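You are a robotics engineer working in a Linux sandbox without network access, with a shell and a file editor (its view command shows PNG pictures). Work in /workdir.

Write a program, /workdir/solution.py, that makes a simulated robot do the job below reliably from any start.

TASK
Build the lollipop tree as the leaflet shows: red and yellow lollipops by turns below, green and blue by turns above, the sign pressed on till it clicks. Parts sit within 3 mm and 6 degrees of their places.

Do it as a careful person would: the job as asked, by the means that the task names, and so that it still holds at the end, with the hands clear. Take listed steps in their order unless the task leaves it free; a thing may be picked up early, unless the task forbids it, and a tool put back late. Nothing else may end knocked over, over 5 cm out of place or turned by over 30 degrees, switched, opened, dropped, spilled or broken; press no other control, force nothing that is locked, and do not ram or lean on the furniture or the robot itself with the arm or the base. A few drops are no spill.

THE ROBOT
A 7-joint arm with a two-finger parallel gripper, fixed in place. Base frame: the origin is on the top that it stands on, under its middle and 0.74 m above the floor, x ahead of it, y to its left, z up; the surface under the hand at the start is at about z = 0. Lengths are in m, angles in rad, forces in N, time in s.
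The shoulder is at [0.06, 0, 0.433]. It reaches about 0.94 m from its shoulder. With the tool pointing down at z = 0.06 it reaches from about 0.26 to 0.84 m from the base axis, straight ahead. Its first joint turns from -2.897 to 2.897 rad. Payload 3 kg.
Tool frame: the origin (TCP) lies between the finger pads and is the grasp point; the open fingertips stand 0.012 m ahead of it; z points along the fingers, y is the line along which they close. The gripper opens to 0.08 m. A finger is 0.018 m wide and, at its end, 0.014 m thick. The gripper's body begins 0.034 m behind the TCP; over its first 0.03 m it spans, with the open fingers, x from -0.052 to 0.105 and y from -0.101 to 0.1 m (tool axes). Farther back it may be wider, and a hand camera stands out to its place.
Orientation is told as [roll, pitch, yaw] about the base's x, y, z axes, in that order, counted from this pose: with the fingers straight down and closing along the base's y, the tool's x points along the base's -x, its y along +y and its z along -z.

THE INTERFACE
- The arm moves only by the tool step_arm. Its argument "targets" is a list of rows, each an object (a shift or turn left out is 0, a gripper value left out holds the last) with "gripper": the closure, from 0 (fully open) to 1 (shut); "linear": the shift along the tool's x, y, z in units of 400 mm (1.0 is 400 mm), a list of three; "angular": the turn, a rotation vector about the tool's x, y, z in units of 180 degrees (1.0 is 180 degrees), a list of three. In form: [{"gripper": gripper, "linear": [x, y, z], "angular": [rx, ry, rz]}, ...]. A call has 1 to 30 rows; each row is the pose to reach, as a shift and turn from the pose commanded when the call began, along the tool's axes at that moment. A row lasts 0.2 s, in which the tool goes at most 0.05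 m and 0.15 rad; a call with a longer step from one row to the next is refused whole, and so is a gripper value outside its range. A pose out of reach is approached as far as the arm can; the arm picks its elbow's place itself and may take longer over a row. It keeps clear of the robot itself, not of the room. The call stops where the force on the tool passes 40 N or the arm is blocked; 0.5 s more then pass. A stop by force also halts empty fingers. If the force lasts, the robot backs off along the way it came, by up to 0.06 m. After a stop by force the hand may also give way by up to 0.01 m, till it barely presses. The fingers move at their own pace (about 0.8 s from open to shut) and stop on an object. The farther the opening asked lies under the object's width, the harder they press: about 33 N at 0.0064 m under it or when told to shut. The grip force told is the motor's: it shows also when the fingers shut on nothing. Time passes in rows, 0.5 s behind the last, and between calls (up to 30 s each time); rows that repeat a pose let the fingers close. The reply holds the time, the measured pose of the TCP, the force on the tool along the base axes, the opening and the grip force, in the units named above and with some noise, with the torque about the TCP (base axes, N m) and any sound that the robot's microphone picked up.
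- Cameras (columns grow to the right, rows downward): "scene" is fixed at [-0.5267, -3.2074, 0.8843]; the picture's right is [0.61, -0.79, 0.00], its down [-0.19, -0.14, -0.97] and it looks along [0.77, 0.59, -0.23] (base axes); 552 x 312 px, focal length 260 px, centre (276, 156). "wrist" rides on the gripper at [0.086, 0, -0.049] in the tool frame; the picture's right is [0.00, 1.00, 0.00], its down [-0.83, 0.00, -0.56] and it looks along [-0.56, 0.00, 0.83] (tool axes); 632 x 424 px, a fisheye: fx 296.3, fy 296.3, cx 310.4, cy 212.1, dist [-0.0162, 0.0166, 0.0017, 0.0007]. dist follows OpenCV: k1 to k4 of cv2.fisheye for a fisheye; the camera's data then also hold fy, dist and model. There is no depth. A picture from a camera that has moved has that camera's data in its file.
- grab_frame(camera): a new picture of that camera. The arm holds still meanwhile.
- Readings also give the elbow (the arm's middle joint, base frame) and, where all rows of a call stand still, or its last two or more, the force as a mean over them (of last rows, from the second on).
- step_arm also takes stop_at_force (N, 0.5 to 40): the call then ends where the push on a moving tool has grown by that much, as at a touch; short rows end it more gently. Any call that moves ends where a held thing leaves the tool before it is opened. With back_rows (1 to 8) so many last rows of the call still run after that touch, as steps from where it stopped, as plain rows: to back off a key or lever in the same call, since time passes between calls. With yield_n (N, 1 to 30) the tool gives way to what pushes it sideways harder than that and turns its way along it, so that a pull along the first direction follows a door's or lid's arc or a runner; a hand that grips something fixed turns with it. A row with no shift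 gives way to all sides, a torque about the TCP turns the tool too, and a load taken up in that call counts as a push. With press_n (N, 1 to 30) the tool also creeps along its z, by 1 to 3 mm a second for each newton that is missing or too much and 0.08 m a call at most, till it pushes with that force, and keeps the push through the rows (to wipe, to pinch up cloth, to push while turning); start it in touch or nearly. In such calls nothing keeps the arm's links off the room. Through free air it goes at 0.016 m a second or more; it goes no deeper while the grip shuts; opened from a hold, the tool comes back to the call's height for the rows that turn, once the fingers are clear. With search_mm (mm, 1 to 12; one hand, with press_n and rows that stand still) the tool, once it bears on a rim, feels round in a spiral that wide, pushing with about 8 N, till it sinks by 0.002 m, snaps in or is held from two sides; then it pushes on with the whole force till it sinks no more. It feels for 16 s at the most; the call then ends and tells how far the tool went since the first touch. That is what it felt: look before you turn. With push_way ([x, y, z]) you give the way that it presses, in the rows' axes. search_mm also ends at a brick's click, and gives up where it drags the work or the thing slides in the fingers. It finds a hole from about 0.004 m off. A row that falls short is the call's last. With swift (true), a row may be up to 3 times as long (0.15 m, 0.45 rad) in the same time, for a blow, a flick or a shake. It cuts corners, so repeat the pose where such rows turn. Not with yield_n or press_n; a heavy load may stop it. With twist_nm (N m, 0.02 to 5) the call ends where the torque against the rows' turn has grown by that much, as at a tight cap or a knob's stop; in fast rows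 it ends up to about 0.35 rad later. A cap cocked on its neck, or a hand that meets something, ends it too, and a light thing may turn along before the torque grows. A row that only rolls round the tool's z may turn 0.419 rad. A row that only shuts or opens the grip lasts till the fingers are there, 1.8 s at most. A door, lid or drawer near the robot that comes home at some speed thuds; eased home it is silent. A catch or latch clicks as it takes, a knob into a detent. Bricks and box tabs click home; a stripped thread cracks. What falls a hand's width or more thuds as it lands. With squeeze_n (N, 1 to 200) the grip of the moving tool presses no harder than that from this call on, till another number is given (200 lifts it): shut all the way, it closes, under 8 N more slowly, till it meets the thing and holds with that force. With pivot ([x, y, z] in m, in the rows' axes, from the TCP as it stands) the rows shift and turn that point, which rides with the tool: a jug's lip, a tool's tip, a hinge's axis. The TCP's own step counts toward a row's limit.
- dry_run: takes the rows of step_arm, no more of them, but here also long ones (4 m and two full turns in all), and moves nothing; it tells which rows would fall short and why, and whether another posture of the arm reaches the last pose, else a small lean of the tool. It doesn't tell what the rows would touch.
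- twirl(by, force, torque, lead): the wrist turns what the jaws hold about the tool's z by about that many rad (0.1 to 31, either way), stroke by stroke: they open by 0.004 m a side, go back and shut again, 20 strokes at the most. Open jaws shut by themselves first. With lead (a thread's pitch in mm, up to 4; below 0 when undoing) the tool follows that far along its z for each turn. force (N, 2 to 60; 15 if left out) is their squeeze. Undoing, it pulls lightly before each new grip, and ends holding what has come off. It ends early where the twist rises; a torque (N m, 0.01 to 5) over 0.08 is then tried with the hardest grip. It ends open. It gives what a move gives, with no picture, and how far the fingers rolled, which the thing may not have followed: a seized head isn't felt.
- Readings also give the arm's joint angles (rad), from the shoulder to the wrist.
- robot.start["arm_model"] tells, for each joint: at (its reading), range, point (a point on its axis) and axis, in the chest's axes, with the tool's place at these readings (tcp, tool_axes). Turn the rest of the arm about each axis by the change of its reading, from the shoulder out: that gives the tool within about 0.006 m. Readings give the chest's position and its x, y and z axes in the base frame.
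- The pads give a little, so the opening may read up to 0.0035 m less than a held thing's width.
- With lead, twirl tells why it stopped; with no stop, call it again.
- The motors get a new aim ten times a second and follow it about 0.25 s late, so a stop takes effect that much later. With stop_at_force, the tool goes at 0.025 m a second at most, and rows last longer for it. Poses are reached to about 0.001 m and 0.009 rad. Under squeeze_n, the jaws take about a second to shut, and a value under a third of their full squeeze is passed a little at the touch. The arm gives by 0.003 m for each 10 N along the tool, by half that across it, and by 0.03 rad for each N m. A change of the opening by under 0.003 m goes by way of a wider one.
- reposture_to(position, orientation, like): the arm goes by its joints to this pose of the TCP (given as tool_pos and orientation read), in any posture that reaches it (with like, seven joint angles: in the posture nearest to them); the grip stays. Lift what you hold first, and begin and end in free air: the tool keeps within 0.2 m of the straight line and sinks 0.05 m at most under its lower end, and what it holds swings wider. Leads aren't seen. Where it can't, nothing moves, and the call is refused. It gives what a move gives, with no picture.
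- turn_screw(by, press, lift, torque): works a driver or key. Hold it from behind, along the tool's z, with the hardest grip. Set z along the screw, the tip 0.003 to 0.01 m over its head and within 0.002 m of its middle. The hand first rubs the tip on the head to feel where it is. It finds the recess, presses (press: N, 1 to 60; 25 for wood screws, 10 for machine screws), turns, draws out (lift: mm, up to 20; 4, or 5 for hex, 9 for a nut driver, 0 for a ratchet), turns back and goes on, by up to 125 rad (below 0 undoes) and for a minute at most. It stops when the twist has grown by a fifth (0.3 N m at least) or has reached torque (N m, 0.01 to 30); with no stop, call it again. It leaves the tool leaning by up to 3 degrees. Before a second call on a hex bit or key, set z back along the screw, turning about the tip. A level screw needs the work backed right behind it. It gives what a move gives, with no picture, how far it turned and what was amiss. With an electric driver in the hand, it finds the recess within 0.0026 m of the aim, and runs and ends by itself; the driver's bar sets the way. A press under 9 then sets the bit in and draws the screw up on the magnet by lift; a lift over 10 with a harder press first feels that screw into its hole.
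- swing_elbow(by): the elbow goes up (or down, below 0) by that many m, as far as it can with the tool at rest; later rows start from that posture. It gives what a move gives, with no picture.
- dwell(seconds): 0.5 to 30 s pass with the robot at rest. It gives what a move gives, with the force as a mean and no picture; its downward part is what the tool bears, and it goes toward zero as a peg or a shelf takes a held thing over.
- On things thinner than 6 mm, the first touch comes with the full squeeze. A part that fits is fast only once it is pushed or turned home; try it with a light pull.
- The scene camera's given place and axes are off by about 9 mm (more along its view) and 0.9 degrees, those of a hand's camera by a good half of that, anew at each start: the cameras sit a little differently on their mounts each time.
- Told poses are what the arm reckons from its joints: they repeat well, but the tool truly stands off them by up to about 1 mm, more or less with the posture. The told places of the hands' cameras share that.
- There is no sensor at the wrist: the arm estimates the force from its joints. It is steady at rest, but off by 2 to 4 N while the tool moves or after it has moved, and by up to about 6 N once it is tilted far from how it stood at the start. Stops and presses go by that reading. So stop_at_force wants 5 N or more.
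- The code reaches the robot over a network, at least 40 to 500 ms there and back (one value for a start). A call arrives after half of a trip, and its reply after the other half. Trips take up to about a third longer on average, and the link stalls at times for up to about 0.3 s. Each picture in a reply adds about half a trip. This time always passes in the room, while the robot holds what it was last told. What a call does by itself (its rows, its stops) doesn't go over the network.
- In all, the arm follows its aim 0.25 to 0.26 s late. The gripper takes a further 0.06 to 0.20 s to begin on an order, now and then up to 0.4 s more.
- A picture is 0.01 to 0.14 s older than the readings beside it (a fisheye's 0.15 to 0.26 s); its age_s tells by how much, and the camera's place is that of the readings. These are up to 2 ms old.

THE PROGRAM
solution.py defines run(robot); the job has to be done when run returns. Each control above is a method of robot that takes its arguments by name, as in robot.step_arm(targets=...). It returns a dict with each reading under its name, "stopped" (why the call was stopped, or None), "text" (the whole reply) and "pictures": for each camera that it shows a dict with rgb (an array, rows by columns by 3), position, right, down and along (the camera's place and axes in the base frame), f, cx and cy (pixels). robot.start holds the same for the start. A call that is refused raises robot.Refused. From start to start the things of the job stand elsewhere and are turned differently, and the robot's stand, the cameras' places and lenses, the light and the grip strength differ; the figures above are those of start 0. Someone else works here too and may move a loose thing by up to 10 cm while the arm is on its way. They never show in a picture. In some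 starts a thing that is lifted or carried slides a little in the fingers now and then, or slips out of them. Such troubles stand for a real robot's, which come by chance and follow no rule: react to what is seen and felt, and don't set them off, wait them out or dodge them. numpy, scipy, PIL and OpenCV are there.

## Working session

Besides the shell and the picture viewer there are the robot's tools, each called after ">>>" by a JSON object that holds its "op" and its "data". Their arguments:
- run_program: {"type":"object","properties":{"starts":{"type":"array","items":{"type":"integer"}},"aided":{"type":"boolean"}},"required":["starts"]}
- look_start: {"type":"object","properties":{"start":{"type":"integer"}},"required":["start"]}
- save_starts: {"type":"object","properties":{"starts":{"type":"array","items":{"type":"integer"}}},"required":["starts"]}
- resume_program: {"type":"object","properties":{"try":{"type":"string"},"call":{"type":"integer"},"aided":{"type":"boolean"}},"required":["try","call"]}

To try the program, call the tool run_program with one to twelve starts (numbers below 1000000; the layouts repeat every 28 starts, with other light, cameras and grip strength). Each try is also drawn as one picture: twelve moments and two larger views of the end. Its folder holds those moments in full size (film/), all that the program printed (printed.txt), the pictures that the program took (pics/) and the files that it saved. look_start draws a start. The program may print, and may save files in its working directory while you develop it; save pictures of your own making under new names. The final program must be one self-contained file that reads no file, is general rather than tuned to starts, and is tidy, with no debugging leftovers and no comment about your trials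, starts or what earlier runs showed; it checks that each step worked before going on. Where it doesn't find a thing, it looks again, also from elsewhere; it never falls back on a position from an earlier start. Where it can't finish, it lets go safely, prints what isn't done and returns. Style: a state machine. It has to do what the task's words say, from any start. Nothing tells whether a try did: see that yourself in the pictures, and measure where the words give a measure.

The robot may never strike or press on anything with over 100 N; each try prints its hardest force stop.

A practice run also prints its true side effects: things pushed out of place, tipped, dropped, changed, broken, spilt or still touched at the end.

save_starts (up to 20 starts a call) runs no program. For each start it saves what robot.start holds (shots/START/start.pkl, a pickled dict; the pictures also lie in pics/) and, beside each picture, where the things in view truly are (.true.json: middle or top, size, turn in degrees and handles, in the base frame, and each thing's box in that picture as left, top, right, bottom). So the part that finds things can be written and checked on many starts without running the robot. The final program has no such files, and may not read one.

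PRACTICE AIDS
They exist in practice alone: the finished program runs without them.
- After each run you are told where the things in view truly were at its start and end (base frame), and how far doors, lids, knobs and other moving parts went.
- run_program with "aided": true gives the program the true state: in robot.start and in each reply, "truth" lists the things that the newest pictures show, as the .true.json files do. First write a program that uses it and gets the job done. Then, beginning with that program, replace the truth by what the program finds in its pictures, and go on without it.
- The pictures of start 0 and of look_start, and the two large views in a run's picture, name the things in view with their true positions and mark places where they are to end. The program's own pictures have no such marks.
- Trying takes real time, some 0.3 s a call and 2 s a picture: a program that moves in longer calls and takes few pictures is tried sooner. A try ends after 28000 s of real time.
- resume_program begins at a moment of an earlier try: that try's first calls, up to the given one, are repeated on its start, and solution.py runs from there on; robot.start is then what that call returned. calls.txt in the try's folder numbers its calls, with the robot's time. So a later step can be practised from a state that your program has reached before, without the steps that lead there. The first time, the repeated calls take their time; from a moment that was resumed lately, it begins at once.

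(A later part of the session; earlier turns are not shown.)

>>> {"op": "run_program", "data": {"starts": [87,88,98,111,110,96,100,91,92,97,101,106]}}

```text
start 87: the program ran to its end; ended at 1294 s after 695 calls; force stops 0; side effects: none; picture: runs/030_start87/film.png
truly, at the start (base frame, m): tree foot middle [0.548, -0.159, 0.093], turned 117.0 degrees; large lollipop middle [0.672, -0.448, 0.055], turned 151.0 degrees; large lollipop middle [0.252, -0.054, 0.055], turned 148.0 degrees; large lollipop middle [0.606, -0.469, 0.055], turned -129.0 degrees; large lollipop middle [0.22, -0.114, 0.055], turned -132.0 degrees; large lollipop middle [0.588, -0.402, 0.055], turned -9.0 degrees; large lollipop middle [0.267, -0.098, 0.055], turned -12.0 degrees; large lollipop middle [0.648, -0.492, 0.055], turned 71.0 degrees; large tier middle [0.75, -0.266, 0.017], turned 129.0 degrees; large lollipop middle [0.238, -0.007, 0.055], turned 108.0 degrees; large lollipop middle [0.63, -0.426, 0.055], turned -169.0 degrees; large lollipop middle [0.564, -0.446, 0.055], turned -129.0 degrees; large lollipop middle [0.205, -0.068, 0.055], turned -132.0 degrees; small tier middle [0.44, 0.028, 0.017], turned 149.0 degrees; spacer tube middle [0.398, 0.154, 0.034], turned 129.0 degrees; swirl sign middle [0.353, 0.208, 0.051], turned -171.0 degrees
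truly, at the end (base frame, m): tree foot middle [0.548, -0.159, 0.093], turned 117.0 degrees; large lollipop middle [0.488, -0.112, 0.094], turned 92.0 degrees; large lollipop middle [0.622, -0.148, 0.094], turned 175.0 degrees; large lollipop middle [0.502, -0.218, 0.094], turned 164.0 degrees; large lollipop middle [0.558, -0.233, 0.094], turned -173.0 degrees; large lollipop middle [0.607, -0.204, 0.094], turned -156.0 degrees; large lollipop middle [0.537, -0.084, 0.094], turned 171.0 degrees; large lollipop middle [0.593, -0.098, 0.094], turned 51.0 degrees; large lollipop middle [0.473, -0.168, 0.094], turned -77.0 degrees; large tier middle [0.547, -0.158, 0.057], turned -37.0 degrees; large lollipop middle [0.506, -0.124, 0.172], turned -80.0 degrees; large lollipop middle [0.582, -0.116, 0.172], turned -105.0 degrees; large lollipop middle [0.59, -0.192, 0.172], turned -119.0 degrees; large lollipop middle [0.514, -0.2, 0.172], turned 141.0 degrees; small tier middle [0.548, -0.158, 0.135], turned 51.0 degrees; swirl sign middle [0.548, -0.159, 0.208], turned 141.0 degrees
The tree is built.
calls 695 clock 1294.1 real 2405 MB 336

start 88: the program ran to its end; ended at 1086 s after 589 calls; force stops 0; side effects: none; picture: runs/030_start88/film.png
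truly, at the start (base frame, m): tree foot middle [0.548, -0.152, 0.093], turned 142.0 degrees; large lollipop middle [0.689, -0.434, 0.055], turned 163.0 degrees; large lollipop middle [0.279, -0.037, 0.055], turned -153.0 degrees; large lollipop middle [0.629, -0.468, 0.055], turned -117.0 degrees; large lollipop middle [0.314, -0.095, 0.055], turned -73.0 degrees; large lollipop middle [0.221, -0.074, 0.055], turned -33.0 degrees; large lollipop middle [0.597, -0.407, 0.055], turned 3.0 degrees; large lollipop middle [0.325, -0.046, 0.055], turned 47.0 degrees; large lollipop middle [0.675, -0.482, 0.055], turned 83.0 degrees; large tier middle [0.731, -0.223, 0.017], turned 145.0 degrees; large lollipop middle [0.232, -0.025, 0.055], turned 167.0 degrees; large lollipop middle [0.644, -0.421, 0.055], turned -157.0 degrees; large lollipop middle [0.583, -0.455, 0.055], turned -117.0 degrees; large lollipop middle [0.267, -0.084, 0.055], turned -73.0 degrees; small tier middle [0.467, -0.003, 0.017], turned 125.0 degrees; spacer tube middle [0.388, 0.179, 0.034], turned 150.0 degrees
truly, at the end (base frame, m): tree foot middle [0.548, -0.152, 0.093], turned 143.0 degrees; large lollipop middle [0.473, -0.163, 0.094], turned 128.0 degrees; large lollipop middle [0.593, -0.092, 0.094], turned -159.0 degrees; large lollipop middle [0.537, -0.078, 0.094], turned 153.0 degrees; large lollipop middle [0.608, -0.197, 0.094], turned -71.0 degrees; large lollipop middle [0.622, -0.142, 0.094], turned 26.0 degrees; large lollipop middle [0.488, -0.107, 0.094], turned -143.0 degrees; large lollipop middle [0.559, -0.227, 0.094], turned -65.0 degrees; large lollipop middle [0.503, -0.213, 0.094], turned -2.0 degrees; large tier middle [0.548, -0.152, 0.057], turned 8.0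 degrees; large lollipop middle [0.557, -0.206, 0.172], turned 55.0 degrees; large lollipop middle [0.494, -0.162, 0.172], turned 172.0 degrees; large lollipop middle [0.538, -0.099, 0.172], turned 163.0 degrees; large lollipop middle [0.601, -0.141, 0.172], turned -51.0 degrees; small tier middle [0.547, -0.152, 0.135], turned 11.0 degrees; swirl sign middle [0.548, -0.152, 0.208], turned 98.0 degrees
The tree is built.
calls 589 clock 1085.9 real 2140 MB 268

start 98: the program ran to its end; ended at 1055 s after 579 calls; force stops 0; side effects: none; picture: runs/030_start98/film.png
truly, at the start (base frame, m): tree foot middle [0.547, -0.183, 0.093], turned 140.0 degrees; large lollipop middle [0.595, -0.473, 0.055], turned 112.0 degrees; large lollipop middle [0.319, 0.012, 0.055], turned -177.0 degrees; large lollipop middle [0.531, -0.447, 0.055], turned -168.0 degrees; large lollipop middle [0.327, -0.056, 0.055], turned -97.0 degrees; large lollipop middle [0.251, 0.002, 0.055], turned -57.0 degrees; large lollipop middle [0.56, -0.384, 0.055], turned -48.0 degrees; large lollipop middle [0.357, -0.016, 0.055], turned 23.0 degrees; large lollipop middle [0.548, -0.491, 0.055], turned 32.0 degrees; large tier middle [0.723, -0.275, 0.017], turned 118.0 degrees; large lollipop middle [0.281, 0.042, 0.055], turned 143.0 degrees; large lollipop middle [0.577, -0.429, 0.055], turned 152.0 degrees; large lollipop middle [0.513, -0.402, 0.055], turned -168.0 degrees; large lollipop middle [0.289, -0.027, 0.055], turned -97.0 degrees; small tier middle [0.48, 0.009, 0.017], turned 120.0 degrees; spacer tube middle [0.429, 0.15, 0.034], turned 131.0 degrees
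truly, at the end (base frame, m): tree foot middle [0.547, -0.183, 0.093], turned 140.0 degrees; large lollipop middle [0.49, -0.134, 0.094], turned 113.0 degrees; large lollipop middle [0.623, -0.178, 0.094], turned 175.0 degrees; large lollipop middle [0.498, -0.24, 0.094], turned -144.0 degrees; large lollipop middle [0.553, -0.258, 0.094], turned 157.0 degrees; large lollipop middle [0.597, -0.126, 0.094], turned -37.0 degrees; large lollipop middle [0.542, -0.108, 0.094], turned 167.0 degrees; large lollipop middle [0.605, -0.232, 0.094], turned -25.0 degrees; large lollipop middle [0.473, -0.189, 0.094], turned 147.0 degrees; large tier middle [0.547, -0.183, 0.057], turned 4.0 degrees; large lollipop middle [0.587, -0.22, 0.172], turned 89.0 degrees; large lollipop middle [0.511, -0.223, 0.172], turned -176.0 degrees; large lollipop middle [0.507, -0.147, 0.172], turned 151.0 degrees; large lollipop middle [0.584, -0.144, 0.172], turned -66.0 degrees; small tier middle [0.547, -0.183, 0.135], turned -42.0 degrees; swirl sign middle [0.547, -0.183, 0.208], turned 139.0 degrees
The stick did not meet the bottom of its socket.
The stick did not meet the bottom of its socket.
The tree is built.
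calls 579 clock 1054.8 real 2164 MB 270

start 111: the program ran to its end; ended at 1150 s after 621 calls; force stops 0; side effects: none; picture: runs/030_start111/film.png
truly, at the start (base frame, m): tree foot middle [0.505, 0.067, 0.093], turned -23.0 degrees; large lollipop middle [0.27, 0.118, 0.055], turned 7.0 degrees; large lollipop middle [0.716, 0.123, 0.055], turned 34.0 degrees; large lollipop middle [0.312, 0.174, 0.055], turned 87.0 degrees; large lollipop middle [0.673, 0.176, 0.055], turned 114.0 degrees; large lollipop middle [0.769, 0.167, 0.055], turned 154.0 degrees; large lollipop middle [0.365, 0.129, 0.055], turned -153.0 degrees; large lollipop middle [0.669, 0.127, 0.055], turned -126.0 degrees; large lollipop middle [0.264, 0.168, 0.055], turned -73.0 degrees; large tier middle [0.292, -0.037, 0.017], turned 28.0 degrees; large lollipop middle [0.764, 0.117, 0.055], turned -6.0 degrees; large lollipop middle [0.316, 0.125, 0.055], turned 46.0 degrees; large lollipop middle [0.359, 0.179, 0.055], turned 87.0 degrees; large lollipop middle [0.721, 0.172, 0.055], turned 114.0 degrees; small tier middle [0.742, -0.045, 0.017], turned 25.0 degrees; spacer tube middle [0.87, 0.027, 0.034], turned -31.0 degrees
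truly, at the end (base frame, m): tree foot middle [0.505, 0.067, 0.093], turned -23.0 degrees; large lollipop middle [0.57, 0.105, 0.094], turned 39.0 degrees; large lollipop middle [0.485, -0.005, 0.094], turned 62.0 degrees; large lollipop middle [0.542, 0.002, 0.094], turned -34.0 degrees; large lollipop middle [0.432, 0.088, 0.094], turned 11.0 degrees; large lollipop middle [0.44, 0.03, 0.094], turned 145.0 degrees; large lollipop middle [0.578, 0.048, 0.094], turned 71.0 degrees; large lollipop middle [0.467, 0.133, 0.094], turned 176.0 degrees; large lollipop middle [0.525, 0.14, 0.094], turned 62.0 degrees; large tier middle [0.505, 0.067, 0.057], turned 30.0 degrees; large lollipop middle [0.477, 0.114, 0.172], turned -31.0 degrees; large lollipop middle [0.551, 0.095, 0.172], turned 34.0 degrees; large lollipop middle [0.533, 0.021, 0.172], turned -152.0 degrees; large lollipop middle [0.458, 0.04, 0.172], turned 126.0 degrees; small tier middle [0.505, 0.067, 0.135], turned 31.0 degrees; swirl sign middle [0.505, 0.067, 0.208], turned 120.0 degrees
The small tier is not where it was.
The tree is built.
calls 621 clock 1150.2 real 2412 MB 346

start 110: the program ran to its end; ended at 1083 s after 564 calls; force stops 0; side effects: none; picture: runs/030_start110/film.png
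truly, at the start (base frame, m): tree foot middle [0.519, 0.083, 0.093], turned -26.0 degrees; large lollipop middle [0.769, 0.141, 0.055], turned 17.0 degrees; large lollipop middle [0.744, 0.205, 0.055], turned 97.0 degrees; large lollipop middle [0.833, 0.168, 0.055], turned 137.0 degrees; large lollipop middle [0.376, 0.168, 0.055], turned -137.0 degrees; large lollipop middle [0.725, 0.159, 0.055], turned -143.0 degrees; large tier middle [0.284, -0.012, 0.017], turned -12.0 degrees; large lollipop middle [0.33, 0.15, 0.055], turned 63.0 degrees; large lollipop middle [0.356, 0.214, 0.055], turned 103.0 degrees; large lollipop middle [0.789, 0.186, 0.055], turned 97.0 degrees; small tier middle [0.7, 0.0, 0.017], turned 22.0 degrees; spacer tube middle [0.816, 0.027, 0.034], turned 6.0 degrees; swirl sign middle [0.886, 0.034, 0.051], turned 66.0 degrees; lollipop block middle [0.322, 0.172, 0.015], turned 23.0 degrees; peg board middle [0.851, 0.03, 0.013], turned 6.0 degrees; lollipop block middle [0.779, 0.163, 0.015], turned -23.0 degrees
truly, at the end (base frame, m): tree foot middle [0.519, 0.083, 0.093], turned -26.0 degrees; large lollipop middle [0.559, 0.019, 0.094], turned 72.0 degrees; large lollipop middle [0.502, 0.009, 0.094], turned -115.0 degrees; large lollipop middle [0.582, 0.123, 0.094], turned -110.0 degrees; large lollipop middle [0.445, 0.099, 0.094], turned -18.0 degrees; large lollipop middle [0.478, 0.146, 0.094], turned -31.0 degrees; large lollipop middle [0.535, 0.156, 0.094], turned 172.0 degrees; large lollipop middle [0.455, 0.041, 0.094], turned 46.0 degrees; large lollipop middle [0.592, 0.066, 0.094], turned -129.0 degrees; large tier middle [0.518, 0.083, 0.057], turned 78.0 degrees; large lollipop middle [0.49, 0.129, 0.172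], turned 131.0 degrees; large lollipop middle [0.565, 0.112, 0.172], turned 58.0 degrees; large lollipop middle [0.548, 0.037, 0.172], turned -2.0 degrees; large lollipop middle [0.473, 0.054, 0.172], turned 119.0 degrees; small tier middle [0.519, 0.083, 0.135], turned -148.0 degrees; swirl sign middle [0.519, 0.083, 0.208], turned 122.0 degrees
The tree is built.
calls 564 clock 1082.6 real 2300 MB 263

start 96: the program ran to its end; ended at 1735 s after 933 calls; force stops 0; side effects: none; picture: runs/030_start96/film.png
truly, at the start (base frame, m): tree foot middle [0.454, 0.063, 0.093], turned 8.0 degrees; large lollipop middle [0.676, 0.13, 0.055], turned 33.0 degrees; large lollipop middle [0.635, 0.184, 0.055], turned 113.0 degrees; large lollipop middle [0.73, 0.173, 0.055], turned 153.0 degrees; large lollipop middle [0.225, 0.213, 0.055], turned 179.0 degrees; large lollipop middle [0.629, 0.135, 0.055], turned -127.0 degrees; large tier middle [0.258, 0.059, 0.017], turned 20.0 degrees; large lollipop middle [0.724, 0.124, 0.055], turned -7.0 degrees; large lollipop middle [0.243, 0.26, 0.055], turned 59.0 degrees; large lollipop middle [0.683, 0.179, 0.055], turned 113.0 degrees; small tier middle [0.661, -0.026, 0.017], turned 15.0 degrees; spacer tube middle [0.824, 0.11, 0.034], turned -24.0 degrees; swirl sign middle [0.888, 0.082, 0.051], turned 36.0 degrees; lollipop block middle [0.68, 0.154, 0.015], turned -7.0 degrees; leaflet middle [0.568, 0.408, 0.133], turned 1.0 degrees; lollipop block middle [0.189, 0.254, 0.015], turned -21.0 degrees
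truly, at the end (base frame, m): tree foot middle [0.454, 0.063, 0.093], turned 8.0 degrees; large lollipop middle [0.519, 0.1, 0.094], turned 73.0 degrees; large lollipop middle [0.433, -0.01, 0.094], turned -30.0 degrees; large lollipop middle [0.491, -0.003, 0.094], turned -49.0 degrees; large lollipop middle [0.381, 0.082, 0.094], turned -15.0 degrees; large lollipop middle [0.388, 0.025, 0.094], turned -176.0 degrees; large lollipop middle [0.526, 0.043, 0.094], turned 132.0 degrees; large lollipop middle [0.416, 0.128, 0.094], turned 61.0 degrees; large lollipop middle [0.474, 0.135, 0.094], turned 62.0 degrees; large tier middle [0.453, 0.062, 0.057], turned 30.0 degrees; large lollipop middle [0.427, 0.111, 0.172], turned 132.0 degrees; large lollipop middle [0.406, 0.037, 0.172], turned -65.0 degrees; large lollipop middle [0.48, 0.016, 0.172], turned -62.0 degrees; large lollipop middle [0.502, 0.089, 0.172], turned 122.0 degrees; small tier middle [0.454, 0.063, 0.135], turned -61.0 degrees; swirl sign middle [0.454, 0.063, 0.208], turned 120.0 degrees
The small tier was not lifted.
The small tier has slipped out of the fingers.
The way to the tree was cut short.
The way to the tree was cut short.
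The yellow lollipop has slid in the fingers.
The stick did not meet the bottom of its socket.
The part has left the fingers.
The red lollipop has slipped out of the fingers.
The stick did not meet the bottom of its socket.
The stick did not meet the bottom of its socket.
The tree is built.
calls 933 clock 1734.7 real 3249 MB 331

start 100: the program ran to its end; ended at 1290 s after 592 calls; force stops 0; side effects: none; picture: runs/030_start100/film.png
truly, at the start (base frame, m): tree foot middle [0.535, -0.143, 0.093], turned 108.0 degrees; large lollipop middle [0.644, -0.531, 0.055], turned 100.0 degrees; large lollipop middle [0.339, -0.055, 0.055], turned 149.0 degrees; large lollipop middle [0.586, -0.493, 0.055], turned -180.0 degrees; large lollipop middle [0.308, -0.115, 0.055], turned -131.0 degrees; large lollipop middle [0.277, -0.024, 0.055], turned -91.0 degrees; large lollipop middle [0.626, -0.436, 0.055], turned -60.0 degrees; large lollipop middle [0.356, -0.099, 0.055], turned -11.0 degrees; large lollipop middle [0.595, -0.54, 0.055], turned 20.0 degrees; large tier middle [0.714, -0.324, 0.017], turned 139.0 degrees; large lollipop middle [0.325, -0.008, 0.055], turned 109.0 degrees; large lollipop middle [0.634, -0.484, 0.055], turned 140.0 degrees; large lollipop middle [0.577, -0.445, 0.055], turned -180.0 degrees; large lollipop middle [0.293, -0.07, 0.055], turned -131.0 degrees; small tier middle [0.481, 0.055, 0.017], turned 114.0 degrees; spacer tube middle [0.325, 0.115, 0.034], turned 136.0 degrees
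truly, at the end (base frame, m): tree foot middle [0.535, -0.143, 0.093], turned 108.0 degrees; large lollipop middle [0.46, -0.155, 0.094], turned -20.0 degrees; large lollipop middle [0.58, -0.084, 0.094], turned 79.0 degrees; large lollipop middle [0.524, -0.069, 0.094], turned -31.0 degrees; large lollipop middle [0.595, -0.189, 0.094], turned -141.0 degrees; large lollipop middle [0.609, -0.133, 0.094], turned -159.0 degrees; large lollipop middle [0.49, -0.204, 0.094], turned -155.0 degrees; large lollipop middle [0.545, -0.218, 0.094], turned 78.0 degrees; large lollipop middle [0.474, -0.099, 0.094], turned 117.0 degrees; large tier middle [0.535, -0.144, 0.057], turned 53.0 degrees; large lollipop middle [0.541, -0.197, 0.172], turned 25.0 degrees; large lollipop middle [0.481, -0.15, 0.172], turned 2.0 degrees; large lollipop middle [0.528, -0.089, 0.172], turned 13.0 degrees; large lollipop middle [0.588, -0.137, 0.172], turned -81.0 degrees; small tier middle [0.534, -0.143, 0.135], turned -83.0 degrees; swirl sign middle [0.535, -0.143, 0.208], turned 97.0 degrees
The stick did not meet the bottom of its socket.
The tree is built.
calls 592 clock 1289.5 real 2395 MB 266

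start 91: the program ran to its end; ended at 1639 s after 825 calls; force stops 0; side effects: none; picture: runs/030_start91/film.png
truly, at the start (base frame, m): tree foot middle [0.49, 0.089, 0.093], turned -3.0 degrees; large lollipop middle [0.753, 0.124, 0.055], turned 6.0 degrees; large lollipop middle [0.242, 0.272, 0.055], turned 52.0 degrees; large lollipop middle [0.74, 0.191, 0.055], turned 86.0 degrees; large lollipop middle [0.82, 0.138, 0.055], turned 126.0 degrees; large lollipop middle [0.261, 0.206, 0.055], turned 172.0 degrees; large lollipop middle [0.713, 0.15, 0.055], turned -154.0 degrees; large lollipop middle [0.2, 0.295, 0.055], turned -108.0 degrees; large tier middle [0.272, 0.021, 0.017], turned -30.0 degrees; large lollipop middle [0.793, 0.097, 0.055], turned -34.0 degrees; large lollipop middle [0.219, 0.229, 0.055], turned 12.0 degrees; large lollipop middle [0.285, 0.25, 0.055], turned 52.0 degrees; large lollipop middle [0.78, 0.165, 0.055], turned 86.0 degrees; small tier middle [0.63, -0.005, 0.017], turned 1.0 degrees; spacer tube middle [0.744, -0.021, 0.034], turned -3.0 degrees; swirl sign middle [0.814, -0.025, 0.051], turned 57.0 degrees
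truly, at the end (base frame, m): tree foot middle [0.49, 0.089, 0.093], turned -3.0 degrees; large lollipop middle [0.563, 0.076, 0.094], turned 133.0 degrees; large lollipop middle [0.446, 0.15, 0.094], turned 135.0 degrees; large lollipop middle [0.502, 0.163, 0.094], turned 93.0 degrees; large lollipop middle [0.428, 0.045, 0.094], turned 67.0 degrees; large lollipop middle [0.476, 0.014, 0.094], turned 29.0 degrees; large lollipop middle [0.551, 0.132, 0.094], turned 173.0 degrees; large lollipop middle [0.415, 0.101, 0.094], turned -36.0 degrees; large lollipop middle [0.532, 0.027, 0.094], turned -106.0 degrees; large tier middle [0.489, 0.088, 0.057], turned 170.0 degrees; large lollipop middle [0.436, 0.099, 0.172], turned 129.0 degrees; large lollipop middle [0.5, 0.141, 0.172], turned 0.0 degrees; large lollipop middle [0.543, 0.077, 0.172], turned 13.0 degrees; large lollipop middle [0.479, 0.035, 0.172], turned -12.0 degrees; small tier middle [0.49, 0.088, 0.135], turned -101.0 degrees; swirl sign middle [0.49, 0.089, 0.208], turned 168.0 degrees
The yellow lollipop has slid in the fingers.
The part has left the fingers.
The yellow lollipop has slipped out of the fingers.
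The stick did not meet the bottom of its socket.
The red lollipop was not lifted.
The red lollipop has slipped out of the fingers.
The stick did not meet the bottom of its socket.
The stick did not meet the bottom of its socket.
The tree is built.
calls 825 clock 1638.5 real 2967 MB 334

start 92: the program ran to its end; ended at 2627 s after 1082 calls; force stops 0; side effects: none; picture: runs/030_start92/film.png
truly, at the start (base frame, m): tree foot middle [0.527, -0.154, 0.093], turned 150.0 degrees; large lollipop middle [0.584, -0.452, 0.055], turned 98.0 degrees; large lollipop middle [0.292, -0.153, 0.055], turned 180.0 degrees; large lollipop middle [0.528, -0.412, 0.055], turned 178.0 degrees; large lollipop middle [0.297, -0.221, 0.055], turned -100.0 degrees; large lollipop middle [0.223, -0.159, 0.055], turned -60.0 degrees; large lollipop middle [0.571, -0.357, 0.055], turned -62.0 degrees; large lollipop middle [0.329, -0.183, 0.055], turned 20.0 degrees; large lollipop middle [0.535, -0.46, 0.055], turned 18.0 degrees; large tier middle [0.734, -0.264, 0.017], turned 152.0 degrees; large lollipop middle [0.256, -0.121, 0.055], turned 140.0 degrees; large lollipop middle [0.577, -0.406, 0.055], turned 138.0 degrees; large lollipop middle [0.521, -0.365, 0.055], turned 178.0 degrees; large lollipop middle [0.26, -0.19, 0.055], turned -100.0 degrees; small tier middle [0.447, 0.022, 0.017], turned 144.0 degrees; spacer tube middle [0.354, 0.13, 0.034], turned 134.0 degrees
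truly, at the end (base frame, m): tree foot middle [0.527, -0.154, 0.093], turned 150.0 degrees; large lollipop middle [0.579, -0.099, 0.094], turned 75.0 degrees; large lollipop middle [0.452, -0.157, 0.094], turned -60.0 degrees; large lollipop middle [0.53, -0.229, 0.094], turned -98.0 degrees; large lollipop middle [0.954, -0.288, 0.002], turned 84.0 degrees; large lollipop middle [0.603, -0.152, 0.094], turned 65.0 degrees; large lollipop middle [0.472, -0.103, 0.094], turned 106.0 degrees; large tier middle [0.527, -0.154, 0.057], turned -88.0 degrees; large lollipop middle [0.256, -0.121, 0.055], turned 140.0 degrees; large lollipop middle [0.445, 0.074, 0.01], turned 106.0 degrees; large lollipop middle [0.524, -0.365, 0.055], turned 179.0 degrees; large lollipop middle [0.26, -0.19, 0.055], turned -100.0 degrees; small tier middle [0.528, -0.154, 0.135], turned -179.0 degrees; swirl sign middle [0.527, -0.154, 0.208], turned 95.0 degrees; leaflet middle [0.276, -0.427, 0.133], turned 137.0 degrees; lollipop block middle [0.557, -0.409, 0.015], turned 99.0 degrees
The red lollipop was not lifted.
The red lollipop has slipped out of the fingers.
The hand did not get through.
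The part has left the fingers.
The yellow lollipop has slipped out of the fingers.
The hand did not get through.
The hand did not get through.
The grip on the red lollipop missed.
The hand did not get through.
The hand did not get through.
The hand did not get through.
What is needed next is not to be seen or not to be reached.
What is needed next is not to be seen or not to be reached.
What is needed next is not to be seen or not to be reached.
Not on the tree: 1 x yellow lollipop, 2 x green lollipop, 2 x blue lollipop
calls 1082 clock 2627.2 real 4858 MB 397

start 97: the program ran to its end; ended at 2267 s after 1120 calls; force stops 1, the hardest at 46 N; side effects: none; picture: runs/030_start97/film.png
truly, at the start (base frame, m): tree foot middle [0.457, 0.119, 0.093], turned 10.0 degrees; large lollipop middle [0.204, 0.148, 0.055], turned -15.0 degrees; large lollipop middle [0.744, 0.239, 0.055], turned 23.0 degrees; large lollipop middle [0.263, 0.184, 0.055], turned 65.0 degrees; large lollipop middle [0.714, 0.3, 0.055], turned 103.0 degrees; large lollipop middle [0.805, 0.271, 0.055], turned 143.0 degrees; large lollipop middle [0.296, 0.123, 0.055], turned -175.0 degrees; large lollipop middle [0.699, 0.252, 0.055], turned -137.0 degrees; large lollipop middle [0.216, 0.196, 0.055], turned -95.0 degrees; large tier middle [0.286, -0.005, 0.017], turned 2.0 degrees; large lollipop middle [0.79, 0.224, 0.055], turned -17.0 degrees; large lollipop middle [0.249, 0.137, 0.055], turned 25.0 degrees; large lollipop middle [0.309, 0.172, 0.055], turned 65.0 degrees; large lollipop middle [0.759, 0.286, 0.055], turned 103.0 degrees; small tier middle [0.659, 0.094, 0.017], turned 0.0 degrees; spacer tube middle [0.787, 0.093, 0.034], turned -16.0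 degrees
truly, at the end (base frame, m): tree foot middle [0.432, 0.023, 0.093], turned 9.0 degrees; large lollipop middle [0.5, 0.057, 0.094], turned -140.0 degrees; large lollipop middle [0.409, -0.048, 0.094], turned -42.0 degrees; large lollipop middle [0.466, -0.044, 0.094], turned -27.0 degrees; large lollipop middle [0.361, 0.047, 0.094], turned 178.0 degrees; large lollipop middle [0.4, 0.091, 0.094], turned 31.0 degrees; large lollipop middle [0.504, 0.0, 0.094], turned 59.0 degrees; large lollipop middle [0.365, -0.01, 0.094], turned 53.0 degrees; large lollipop middle [0.456, 0.095, 0.094], turned -95.0 degrees; large tier middle [0.433, 0.023, 0.057], turned 27.0 degrees; large lollipop middle [0.408, 0.072, 0.172], turned -91.0 degrees; large lollipop middle [0.481, 0.049, 0.172], turned -107.0 degrees; large lollipop middle [0.457, -0.024, 0.172], turned -65.0 degrees; large lollipop middle [0.384, -0.001, 0.172], turned 145.0 degrees; small tier middle [0.433, 0.024, 0.135], turned 27.0 degrees; swirl sign middle [0.432, 0.023, 0.208], turned 116.0 degrees
The pole does not come through the large tier.
The way to the tree was cut short.
The way to the tree was cut short.
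The way to the tree was cut short.
The yellow lollipop has slid in the fingers.
The red lollipop was not lifted.
The stick did not meet the bottom of its socket.
The green lollipop was not lifted.
The green lollipop has slipped out of the fingers.
The way to the tree was cut short.
The blue lollipop has slipped out of the fingers.
The way to the tree was cut short.
The blue lollipop has slipped out of the fingers.
The hand did not get through.
The way to the tree was cut short.
The tree is built.
calls 1120 clock 2267.0 real 3955 MB 338

start 101: the program ran to its end; ended at 2351 s after 1250 calls; force stops 0; side effects: none; picture: runs/030_start101/film.png
truly, at the start (base frame, m): tree foot middle [0.571, -0.138, 0.093], turned 146.0 degrees; large lollipop middle [0.347, -0.035, 0.055], turned 151.0 degrees; large lollipop middle [0.632, -0.464, 0.055], turned -122.0 degrees; large lollipop middle [0.319, -0.096, 0.055], turned -129.0 degrees; large lollipop middle [0.284, -0.007, 0.055], turned -89.0 degrees; large lollipop middle [0.606, -0.399, 0.055], turned -2.0 degrees; large lollipop middle [0.365, -0.078, 0.055], turned -9.0 degrees; large lollipop middle [0.676, -0.482, 0.055], turned 78.0 degrees; large tier middle [0.737, -0.248, 0.017], turned 142.0 degrees; large lollipop middle [0.331, 0.011, 0.055], turned 111.0 degrees; large lollipop middle [0.651, -0.418, 0.055], turned -162.0 degrees; large lollipop middle [0.587, -0.445, 0.055], turned -122.0 degrees; large lollipop middle [0.301, -0.051, 0.055], turned -129.0 degrees; small tier middle [0.463, 0.074, 0.017], turned 135.0 degrees; spacer tube middle [0.337, 0.135, 0.034], turned 121.0 degrees; swirl sign middle [0.301, 0.195, 0.051], turned -179.0 degrees
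truly, at the end (base frame, m): tree foot middle [0.571, -0.138, 0.093], turned 146.0 degrees; large lollipop middle [0.51, -0.094, 0.094], turned -113.0 degrees; large lollipop middle [0.581, -0.213, 0.094], turned 85.0 degrees; large lollipop middle [0.526, -0.199, 0.094], turned 172.0 degrees; large lollipop middle [0.645, -0.127, 0.094], turned -101.0 degrees; large lollipop middle [0.615, -0.078, 0.094], turned -137.0 degrees; large lollipop middle [0.56, -0.064, 0.094], turned 14.0 degrees; large lollipop middle [0.631, -0.183, 0.094], turned -82.0 degrees; large lollipop middle [0.496, -0.15, 0.094], turned 163.0 degrees; large tier middle [0.57, -0.138, 0.057], turned 143.0 degrees; large lollipop middle [0.614, -0.17, 0.172], turned 76.0 degrees; large lollipop middle [0.538, -0.182, 0.172], turned -126.0 degrees; large lollipop middle [0.527, -0.106, 0.172], turned -81.0 degrees; large lollipop middle [0.602, -0.095, 0.172], turned -85.0 degrees; small tier middle [0.57, -0.138, 0.135], turned 54.0 degrees; swirl sign middle [0.571, -0.138, 0.208], turned 144.0 degrees
The red lollipop was not lifted.
The red lollipop has slipped out of the fingers.
The yellow lollipop is not where it was.
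The yellow lollipop is not where it was.
The red lollipop is not where it was.
The way to the tree was cut short.
The red lollipop has slipped out of the fingers.
The yellow lollipop was not lifted.
The yellow lollipop has slipped out of the fingers.
The yellow lollipop has slid in the fingers.
The part has left the fingers.
The yellow lollipop has slipped out of the fingers.
The tree is built.
calls 1250 clock 2351.4 real 4121 MB 352

start 106: the program ran to its end; ended at 1066 s after 572 calls; force stops 0; side effects: none; picture: runs/030_start106/film.png
truly, at the start (base frame, m): tree foot middle [0.492, 0.07, 0.093], turned 15.0 degrees; large lollipop middle [0.211, 0.158, 0.055], turned 3.0 degrees; large lollipop middle [0.257, 0.211, 0.055], turned 83.0 degrees; large lollipop middle [0.786, 0.148, 0.055], turned 91.0 degrees; large lollipop middle [0.307, 0.163, 0.055], turned -157.0 degrees; large lollipop middle [0.762, 0.104, 0.055], turned -149.0 degrees; large lollipop middle [0.209, 0.208, 0.055], turned -77.0 degrees; large tier middle [0.292, -0.03, 0.017], turned 25.0 degrees; large lollipop middle [0.258, 0.161, 0.055], turned 43.0 degrees; large lollipop middle [0.305, 0.213, 0.055], turned 83.0 degrees; small tier middle [0.678, -0.068, 0.017], turned -31.0 degrees; spacer tube middle [0.84, -0.033, 0.034], turned -9.0 degrees; swirl sign middle [0.91, -0.044, 0.051], turned 51.0 degrees
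truly, at the end (base frame, m): tree foot middle [0.492, 0.07, 0.093], turned 15.0 degrees; large lollipop middle [0.53, 0.006, 0.094], turned 167.0 degrees; large lollipop middle [0.474, -0.003, 0.094], turned 159.0 degrees; large lollipop middle [0.556, 0.11, 0.094], turned 44.0 degrees; large lollipop middle [0.418, 0.088, 0.094], turned -76.0 degrees; large lollipop middle [0.453, 0.135, 0.094], turned -111.0 degrees; large lollipop middle [0.51, 0.143, 0.094], turned 80.0 degrees; large lollipop middle [0.427, 0.032, 0.094], turned -53.0 degrees; large lollipop middle [0.565, 0.052, 0.094], turned -139.0 degrees; large tier middle [0.492, 0.07, 0.057], turned 31.0 degrees; large lollipop middle [0.463, 0.117, 0.172], turned 120.0 degrees; large lollipop middle [0.538, 0.1, 0.172], turned 25.0 degrees; large lollipop middle [0.521, 0.025, 0.172], turned 14.0 degrees; large lollipop middle [0.446, 0.042, 0.172], turned 95.0 degrees; small tier middle [0.492, 0.071, 0.135], turned 32.0 degrees; swirl sign middle [0.492, 0.07, 0.208], turned 122.0 degrees
The stick did not meet the bottom of its socket.
The tree is built.
calls 572 clock 1066.4 real 2434 MB 307
```

```bash
cd /workdir; cp core.py solution.py; grep -v "travel\|has_moved\|along_streak\|gauged\|fit@" runs/030_start92/log.txt | awk '/not lifted/{f=1} f' | grep -v "\] t=.* \(align\|plant\|release\|check\|gauge\|carry\|search\|survey\|recover\|approach\|choose\)\|twist\|push" | sed -E "s/loose \[.*(\('[a-z ]*!', [^)]*\)).*foot/loose \1 foot/" | cut -c1-200
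```

```text
   SETBACK The red lollipop was not lifted. | 
[219] t=405 take_stock red lollipop
   loose ('red lo!', [545.6, -434.3, 48.0]) foot [526.9, -154.0, 0.0] err [1.8, -1.7, -8.0, -1.5, 2.1, 6.6] stack [0, 139, -19, 2, -85] filled 1 leaflet 1 spots 68 131.6s
   route red lollipop [545.6, -434.3, 48.0] aside ( 4.54 (1.55 0.0) 0.0 1.0) 0.29 [-0.83  1.22  0.08  0.87  0.09  1.28 -3.24] 12.3s
   call 228 step_arm stopped: stopped in row 5: the force on the tool changed by as much a heard: None [-1.2, 0.3, 1.7]
   SETBACK The hand did not get through. | stopped in row 5: the force on the tool changed by as much as was aske
[257] t=497 take_stock red lollipop
   loose [('yellow', [296.5, -221.0, 89.0]), ('blue l', [576.9, -405.8, 89.0]), ('yellow', [571.5, -357.8, 89.0]), ('yellow', [292.1, -153.6, 89.0]), ('red lo', [330.2, -181.7, 89.0]), ('red lo', [223
   route red lollipop [528.6, -410.7, 89.0] (large tier 1.0) ( 4.01 (-0.2 0.0) 0.0 0.0) 0.4 [-0.82  0.54  0.07  1.92  0.26  0.71  1.31] 88.6s
[266] t=542 grasp red lollipop
   route red lollipop [528.6, -413.1, 88.6] (large tier 1.0) 5.24 0.19 [-0.42  0.1   0.07  2.78  0.55  0.16 -0.78] 8.6s
   call 286 step_arm stopped: stopped in row 18: the force on the tool changed by as much  heard: None [-2.1, -1.3, 1.2]
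   route yellow lollipop [571.5, -357.8, 89.0] (large tier 2.0) ( 0.87 (-0.2 0.0) 0.0 0.0) 0.33 [-0.52  0.55 -0.06  1.91 -0.25  0.73 -1.25] 32.5s
[300] t=603 grasp yellow lollipop
   call 305 reposture_to stopped: the held thing left the tool; the commanded pose is now the  heard: thud, thud [0.1, 0.4, -1.0]
   SETBACK The part has left the fingers. | the held thing left the tool; the commanded pose is now the measured o
[341] t=658 take_stock yellow lollipop
   loose ('red lo!', [546.4, -434.9, 47.1]) foot [526.8, -153.9, 0.0] err [1.8, -1.7, -8.0, -1.5, 2.1, 6.6] stack [0, 139, -19, 2, -85] filled 2 leaflet 1 spots 66 145.6s
   route red lollipop [546.4, -434.9, 47.1] aside ( 1.22 (-1.3 0.0) 0.0 1.0) 0.65 [-0.94  0.94  0.13  1.45  0.34  0.78 -0.32] 218.8s
   call 349 step_arm stopped: stopped in row 5: the force on the tool changed by as much a heard: None [-1.8, -0.5, 1.3]
   SETBACK The hand did not get through. | stopped in row 5: the force on the tool changed by as much as was aske
[377] t=741 take_stock red lollipop
   loose ('red lo!', [549.3, -436.4, 43.8]) foot [526.9, -153.9, 0.0] err [1.8, -1.7, -8.0, -1.5, 2.1, 6.6] stack [0, 139, -19, 2, -85] filled 2 leaflet 1 spots 70 143.9s
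   route red lollipop [549.3, -436.4, 43.8] aside ( 4.71 (1.85 0.35) 0.0 1.0) 3.25 [-1.06  1.2   0.13  0.93  0.43  1.5   1.2 ] 14.4s
[383] t=779 replan red lollipop
   route red lollipop [547.4, -435.5, 42.8] aside ( 1.4 (-1.85 0.0) 0.0 1.0) 3.16 [-0.84  0.84  0.07  1.54  0.19  0.72 -0.19] 31.2s
[394] t=804 replan red lollipop
   route red lollipop [547.5, -436.7, 47.3] aside ( 1.22 (-1.55 0.0) 0.0 1.0) 0.8 [-0.9   1.11  0.08  1.07  0.26  1.22 -0.24] 25.8s
[401] t=821 replan red lollipop
   route red lollipop [546.8, -437.9, 50.1] aside ( 1.22 (-1.3 0.7) 0.0 1.0) 1.02 [-0.99  1.05  0.09  1.1   0.33  1.38 -1.  ] 29.3s
[410] t=841 replan red lollipop
   route red lollipop [546.9, -437.8, 47.2] aside ( 4.36 (1.55 0.0) 0.0 1.0) 0.95 [-0.96  1.12  0.18  1.07  0.14  1.22 -3.35] 20.1s
   SETBACK The hand did not get through. | 
[449] t=911 take_stock red lollipop
   loose ('yellow!', [935.4, -297.6, 16.0]) foot [526.9, -153.8, 0.0] err [1.8, -1.7, -8.0, -1.5, 2.1, 6.6] stack [0, 139, -19, 2, -85] filled 2 leaflet 1 spots 69 124.6s
   route red lollipop [549.5, -436.4, 44.6] aside ( 4.71 (1.85 0.35) 0.0 1.0) 4.25 [-1.06  1.19  0.13  0.94  0.43  1.5   1.19] 8.7s
[455] t=949 replan red lollipop
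   route red lollipop [547.5, -435.1, 42.7] aside ( 4.54 (1.85 0.0) 0.0 1.0) 3.17 [-0.92  0.85  0.16  1.53  0.09  0.73 -3.27] 5.6s
[467] t=976 grasp red lollipop
   SETBACK The grip on the red lollipop missed. | 
[506] t=1029 take_stock red lollipop
   loose ('red lo!', [547.8, -436.1, 46.3]) foot [526.9, -154.1, 0.0] err [1.8, -1.7, -8.0, -1.5, 2.1, 6.6] stack [0, 139, -19, 2, -85] filled 2 leaflet 1 spots 70 68.3s
   route red lollipop [547.8, -436.1, 46.3] aside ( 4.54 (1.55 0.0) 0.0 1.0) 1.28 [-0.83  1.22  0.09  0.87  0.08  1.27 -3.25] 29.2s
[512] t=1071 replan red lollipop
   route red lollipop [546.2, -434.9, 44.6] aside ( 1.05 (-1.55 0.0) 0.0 1.0) 4.28 [-1.06  0.9   0.19  1.51  0.56  0.8  -0.61] 23.5s
[520] t=1092 replan red lollipop
   route red lollipop [545.9, -437.4, 50.0] aside ( 1.4 (-1.55 0.0) 0.0 0.0) 1.48 [-0.79  1.11  0.04  1.06  0.12  1.21 -0.13] 5.6s
   SETBACK The hand did not get through. | 
[557] t=1146 take_stock red lollipop
   loose ('red lo!', [549.0, -437.1, 43.0]) foot [526.9, -154.1, 0.0] err [1.8, -1.7, -8.0, -1.5, 2.1, 6.6] stack [0, 139, -19, 2, -85] filled 2 leaflet 1 spots 70 24.7s
   route red lollipop [549.0, -437.1, 43.0] aside ( 5.06 (2.2 0.7) 0.0 1.0) 3.75 [-0.96  0.98  0.07  1.3   0.39  1.19  1.64] 70.7s
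[562] t=1183 replan red lollipop
   route red lollipop [547.8, -436.5, 45.7] aside ( 4.54 (1.85 0.0) 0.0 1.0) 1.23 [-0.89  0.95  0.15  1.33  0.05  0.93 -3.31] 44.7s
[572] t=1232 replan red lollipop
   route red lollipop [546.8, -435.5, 44.2] aside ( 1.05 (-1.55 0.0) 0.0 1.0) 4.93 [-1.02  1.01  0.14  1.29  0.43  1.07 -0.44] 58.0s
   call 583 step_arm stopped: stopped in row 4: the force on the tool changed by as much a heard: None [-1.8, -1.9, 0.5]
   SETBACK The hand did not get through. | stopped in row 4: the force on the tool changed by as much as was aske
[611] t=1322 take_stock red lollipop
   loose ('red lo!', [551.9, -435.7, 43.3]) foot [526.9, -153.8, 0.0] err [1.8, -1.7, -8.0, -1.5, 2.1, 6.6] stack [0, 139, -19, 2, -85] filled 2 leaflet 1 spots 66 25.0s
   route red lollipop [551.9, -435.7, 43.3] aside ( 5.06 (2.2 0.7) 0.0 1.0) 4.75 [-0.96  0.98  0.08  1.3   0.39  1.19  1.64] 2.3s
[616] t=1353 replan red lollipop
   route red lollipop [550.4, -436.1, 46.0] aside ( 4.36 (1.55 0.0) 0.0 1.0) 1.7 [-1.33  0.89  0.56  1.74 -0.04  0.43 -3.43] 5.9s
[624] t=1375 replan red lollipop
   route red lollipop [550.0, -437.8, 48.4] aside ( 1.22 (-1.3 0.7) 0.0 1.0) 2.12 [-1.02  0.91  0.12  1.4   0.41  1.13 -1.1 ] 9.0s
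   call 634 step_arm stopped: stopped in row 5: the force on the tool changed by as much a heard: None [-2.2, -0.1, 1.1]
   SETBACK The hand did not get through. | stopped in row 5: the force on the tool changed by as much as was aske
[662] t=1443 take_stock red lollipop
   loose ('yellow!', [932.0, -299.5, 16.0]) foot [527.0, -154.0, 0.0] err [1.8, -1.7, -8.0, -1.5, 2.1, 6.6] stack [0, 139, -19, 2, -85] filled 2 leaflet 1 spots 70 25.8s
   route blue lollipop [580.4, -406.3, 89.0] aside ( 4.36 (-1.0 0.0) 0.0 0.0) 0.24 [-1.    0.99  0.17  1.24  0.68  1.55  0.8 ] 11.1s
[672] t=1490 grasp blue lollipop
[675] t=1496 lay_down blue lollipop
   laid [476.1, 84.1, 16.0][0.93 0.33 0.16] 0.18 21.2s
[719] t=1566 take_stock blue lollipop
   loose ('yellow!', [936.6, -299.2, 16.0]) foot [527.0, -154.0, 0.0] err [1.8, -1.7, -8.0, -1.5, 2.1, 6.6] stack [0, 138, -19, 2, -85] filled 2 leaflet 1 spots 62 31.1s
   route red lollipop [551.0, -434.2, 47.7] (large tier 7.0) ( 4.89 (1.25 -0.3) 0.0 0.0) 1.02 [-0.81  0.72  0.1   1.83 -0.26  0.53 -3.3 ] 1.3s
[729] t=1615 grasp red lollipop
   route red lollipop [550.2, -435.7, 47.7] (large tier 7.0) 3.84 0.83 [ 0.06  0.93  0.19  1.63 -0.8   2.04 -3.5 ] 7.2s
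   call 747 step_arm stopped: stopped in row 18: the force on the tool changed by as much  heard: None [-2.6, 2.4, 1.6]
   route yellow lollipop [296.4, -221.1, 89.0] (large tier 2.0) ( 4.89 (-0.3 0.0) 0.0 0.0) 0.51 [-0.79 -0.05 -0.01  2.79  0.27  0.66  0.36] 72.1s
[763] t=1699 grasp yellow lollipop
   route yellow lollipop [296.9, -221.4, 89.4] (large tier 2.0) 4.36 0.18 [-0.55  0.23  0.02  2.54  0.1   0.37 -1.32] 2.9s
   call 776 step_arm stopped: stopped in row 17: the force on the tool changed by as much  heard: None [-1.1, 0.5, 0.5]
   route yellow lollipop [292.1, -153.7, 89.0] (large tier 6.0) ( 0.0 (-0.3 0.0) 0.0 0.0) 1.84 [-0.55 -0.16  0.02  2.93 -0.25  0.64 -0.32] 50.9s
[790] t=1767 grasp yellow lollipop
   route yellow lollipop [292.9, -151.7, 89.6] (large tier 6.0) 3.67 0.23 [-0.14  0.4   0.01  2.18  0.03  0.69  1.57] 7.7s
   call 807 step_arm stopped: stopped in row 18: the force on the tool changed by as much  heard: None [0.2, 1.2, 1.9]
   route red lollipop [330.1, -182.0, 89.0] (large tier 5.0) ( 2.44 (0.3 0.0) 0.0 0.0) 0.41 [-0.6  -0.02 -0.    2.76  0.04  0.7  -3.08] 62.8s
[823] t=1849 grasp red lollipop
   route red lollipop [329.6, -182.9, 89.4] (large tier 5.0) 0.7 0.02 [-0.22  0.79  0.05  1.49 -0.22  1.46 -3.29] 8.2s
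   call 839 step_arm stopped: stopped in row 19: the force on the tool changed by as much  heard: None [-1.4, 2.0, 2.1]
   route red lollipop [223.8, -158.3, 89.0] (large tier 3.0) ( 1.75 (-0.2 0.0) 0.0 0.0) 2.02 [-0.58  0.05  0.13  2.76  2.47 -0.27  1.59] 47.2s
[854] t=1928 grasp red lollipop
   REFUSED reposture_to it found no way there; nothing moved
   route red lollipop [223.6, -158.7, 89.0] (large tier 3.0) 0.87 0.18 [-0.53  0.46  0.02  2.08  0.09  0.81 -1.71] 2.0s
   call 878 step_arm stopped: stopped in row 19: the force on the tool changed by as much  heard: None [-1.3, 1.2, 2.3]
[910] t=2035 take_stock red lollipop
   loose ('yellow!', [937.1, -302.3, 16.0]) foot [527.7, -153.6, 0.0] err [1.8, -1.7, -8.0, -1.5, 2.1, 6.6] stack [0, 138, -19, 1, -85] filled 7 leaflet 1 spots 62 28.3s
[919] t=2076 take_stock red lollipop
   loose ('yellow!', [932.5, -309.3, 16.0]) foot [527.7, -153.6, 0.0] err [1.8, -1.7, -8.0, -1.5, 2.1, 6.6] stack [0, 138, -19, 1, -85] filled 7 leaflet 1 spots 62 30.4s
[939] t=2137 take_stock red lollipop
   loose ('yellow!', [932.4, -309.3, 16.0]) foot [527.7, -153.7, 0.0] err [1.8, -1.7, -8.0, -1.5, 2.1, 6.6] stack [0, 138, -19, 1, -85] filled 7 leaflet 1 spots 61 37.1s
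[949] t=2182 take_stock red lollipop
   loose ('yellow!', [932.5, -309.3, 16.0]) foot [527.7, -153.7, 0.0] err [1.8, -1.7, -8.0, -1.5, 2.1, 6.6] stack [0, 138, -19, 1, -85] filled 7 leaflet 1 spots 62 44.6s
   SETBACK What is needed next is not to be seen or not to be reached. | 
[976] t=2247 take_stock red lollipop
   loose ('blue l!', [476.0, 88.4, 16.0]) foot [527.7, -153.7, 0.0] err [1.8, -1.7, -8.0, -1.5, 2.1, 6.6] stack [0, 137, -19, 1, -85] filled 7 leaflet 1 spots 63 25.2s
[985] t=2284 take_stock red lollipop
   loose ('blue l!', [476.0, 88.5, 16.0]) foot [527.7, -153.7, 0.0] err [1.8, -1.7, -8.0, -1.5, 2.1, 6.6] stack [0, 137, -19, 1, -85] filled 7 leaflet 1 spots 63 29.2s
[1005] t=2344 take_stock red lollipop
   loose ('yellow!', [932.5, -309.3, 16.0]) foot [527.7, -153.7, 0.0] err [1.8, -1.7, -8.0, -1.5, 2.1, 6.6] stack [0, 137, -19, 1, -85] filled 7 leaflet 1 spots 61 37.3s
[1015] t=2389 take_stock red lollipop
   loose ('yellow!', [932.5, -309.3, 16.0]) foot [527.8, -153.7, 0.0] err [1.8, -1.7, -8.0, -1.5, 2.1, 6.6] stack [0, 137, -19, 1, -85] filled 7 leaflet 1 spots 64 41.7s
   SETBACK What is needed next is not to be seen or not to be reached. | 
[1042] t=2455 take_stock red lollipop
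   loose ('blue l!', [475.5, 88.3, 16.0]) foot [527.6, -153.9, 0.0] err [1.8, -1.7, -8.0, -1.5, 2.1, 6.6] stack [0, 137, -19, 1, -85] filled 7 leaflet 1 spots 63 25.3s
[1051] t=2492 take_stock red lollipop
   loose ('blue l!', [475.5, 88.4, 16.0]) foot [527.6, -153.8, 0.0] err [1.8, -1.7, -8.0, -1.5, 2.1, 6.6] stack [0, 137, -19, 1, -85] filled 7 leaflet 1 spots 63 28.7s
[1071] t=2551 take_stock red lollipop
   loose ('yellow!', [932.8, -308.8, 16.1]) foot [527.6, -153.7, 0.0] err [1.8, -1.7, -8.0, -1.5, 2.1, 6.6] stack [0, 137, -19, 1, -85] filled 7 leaflet 1 spots 60 35.7s
[1081] t=2596 take_stock red lollipop
   loose ('yellow!', [932.8, -308.8, 16.1]) foot [527.7, -153.7, 0.0] err [1.8, -1.7, -8.0, -1.5, 2.1, 6.6] stack [0, 137, -19, 1, -85] filled 7 leaflet 1 spots 62 43.8s
   SETBACK What is needed next is not to be seen or not to be reached. | 
[1081] t=2596 finish red lollipop
```

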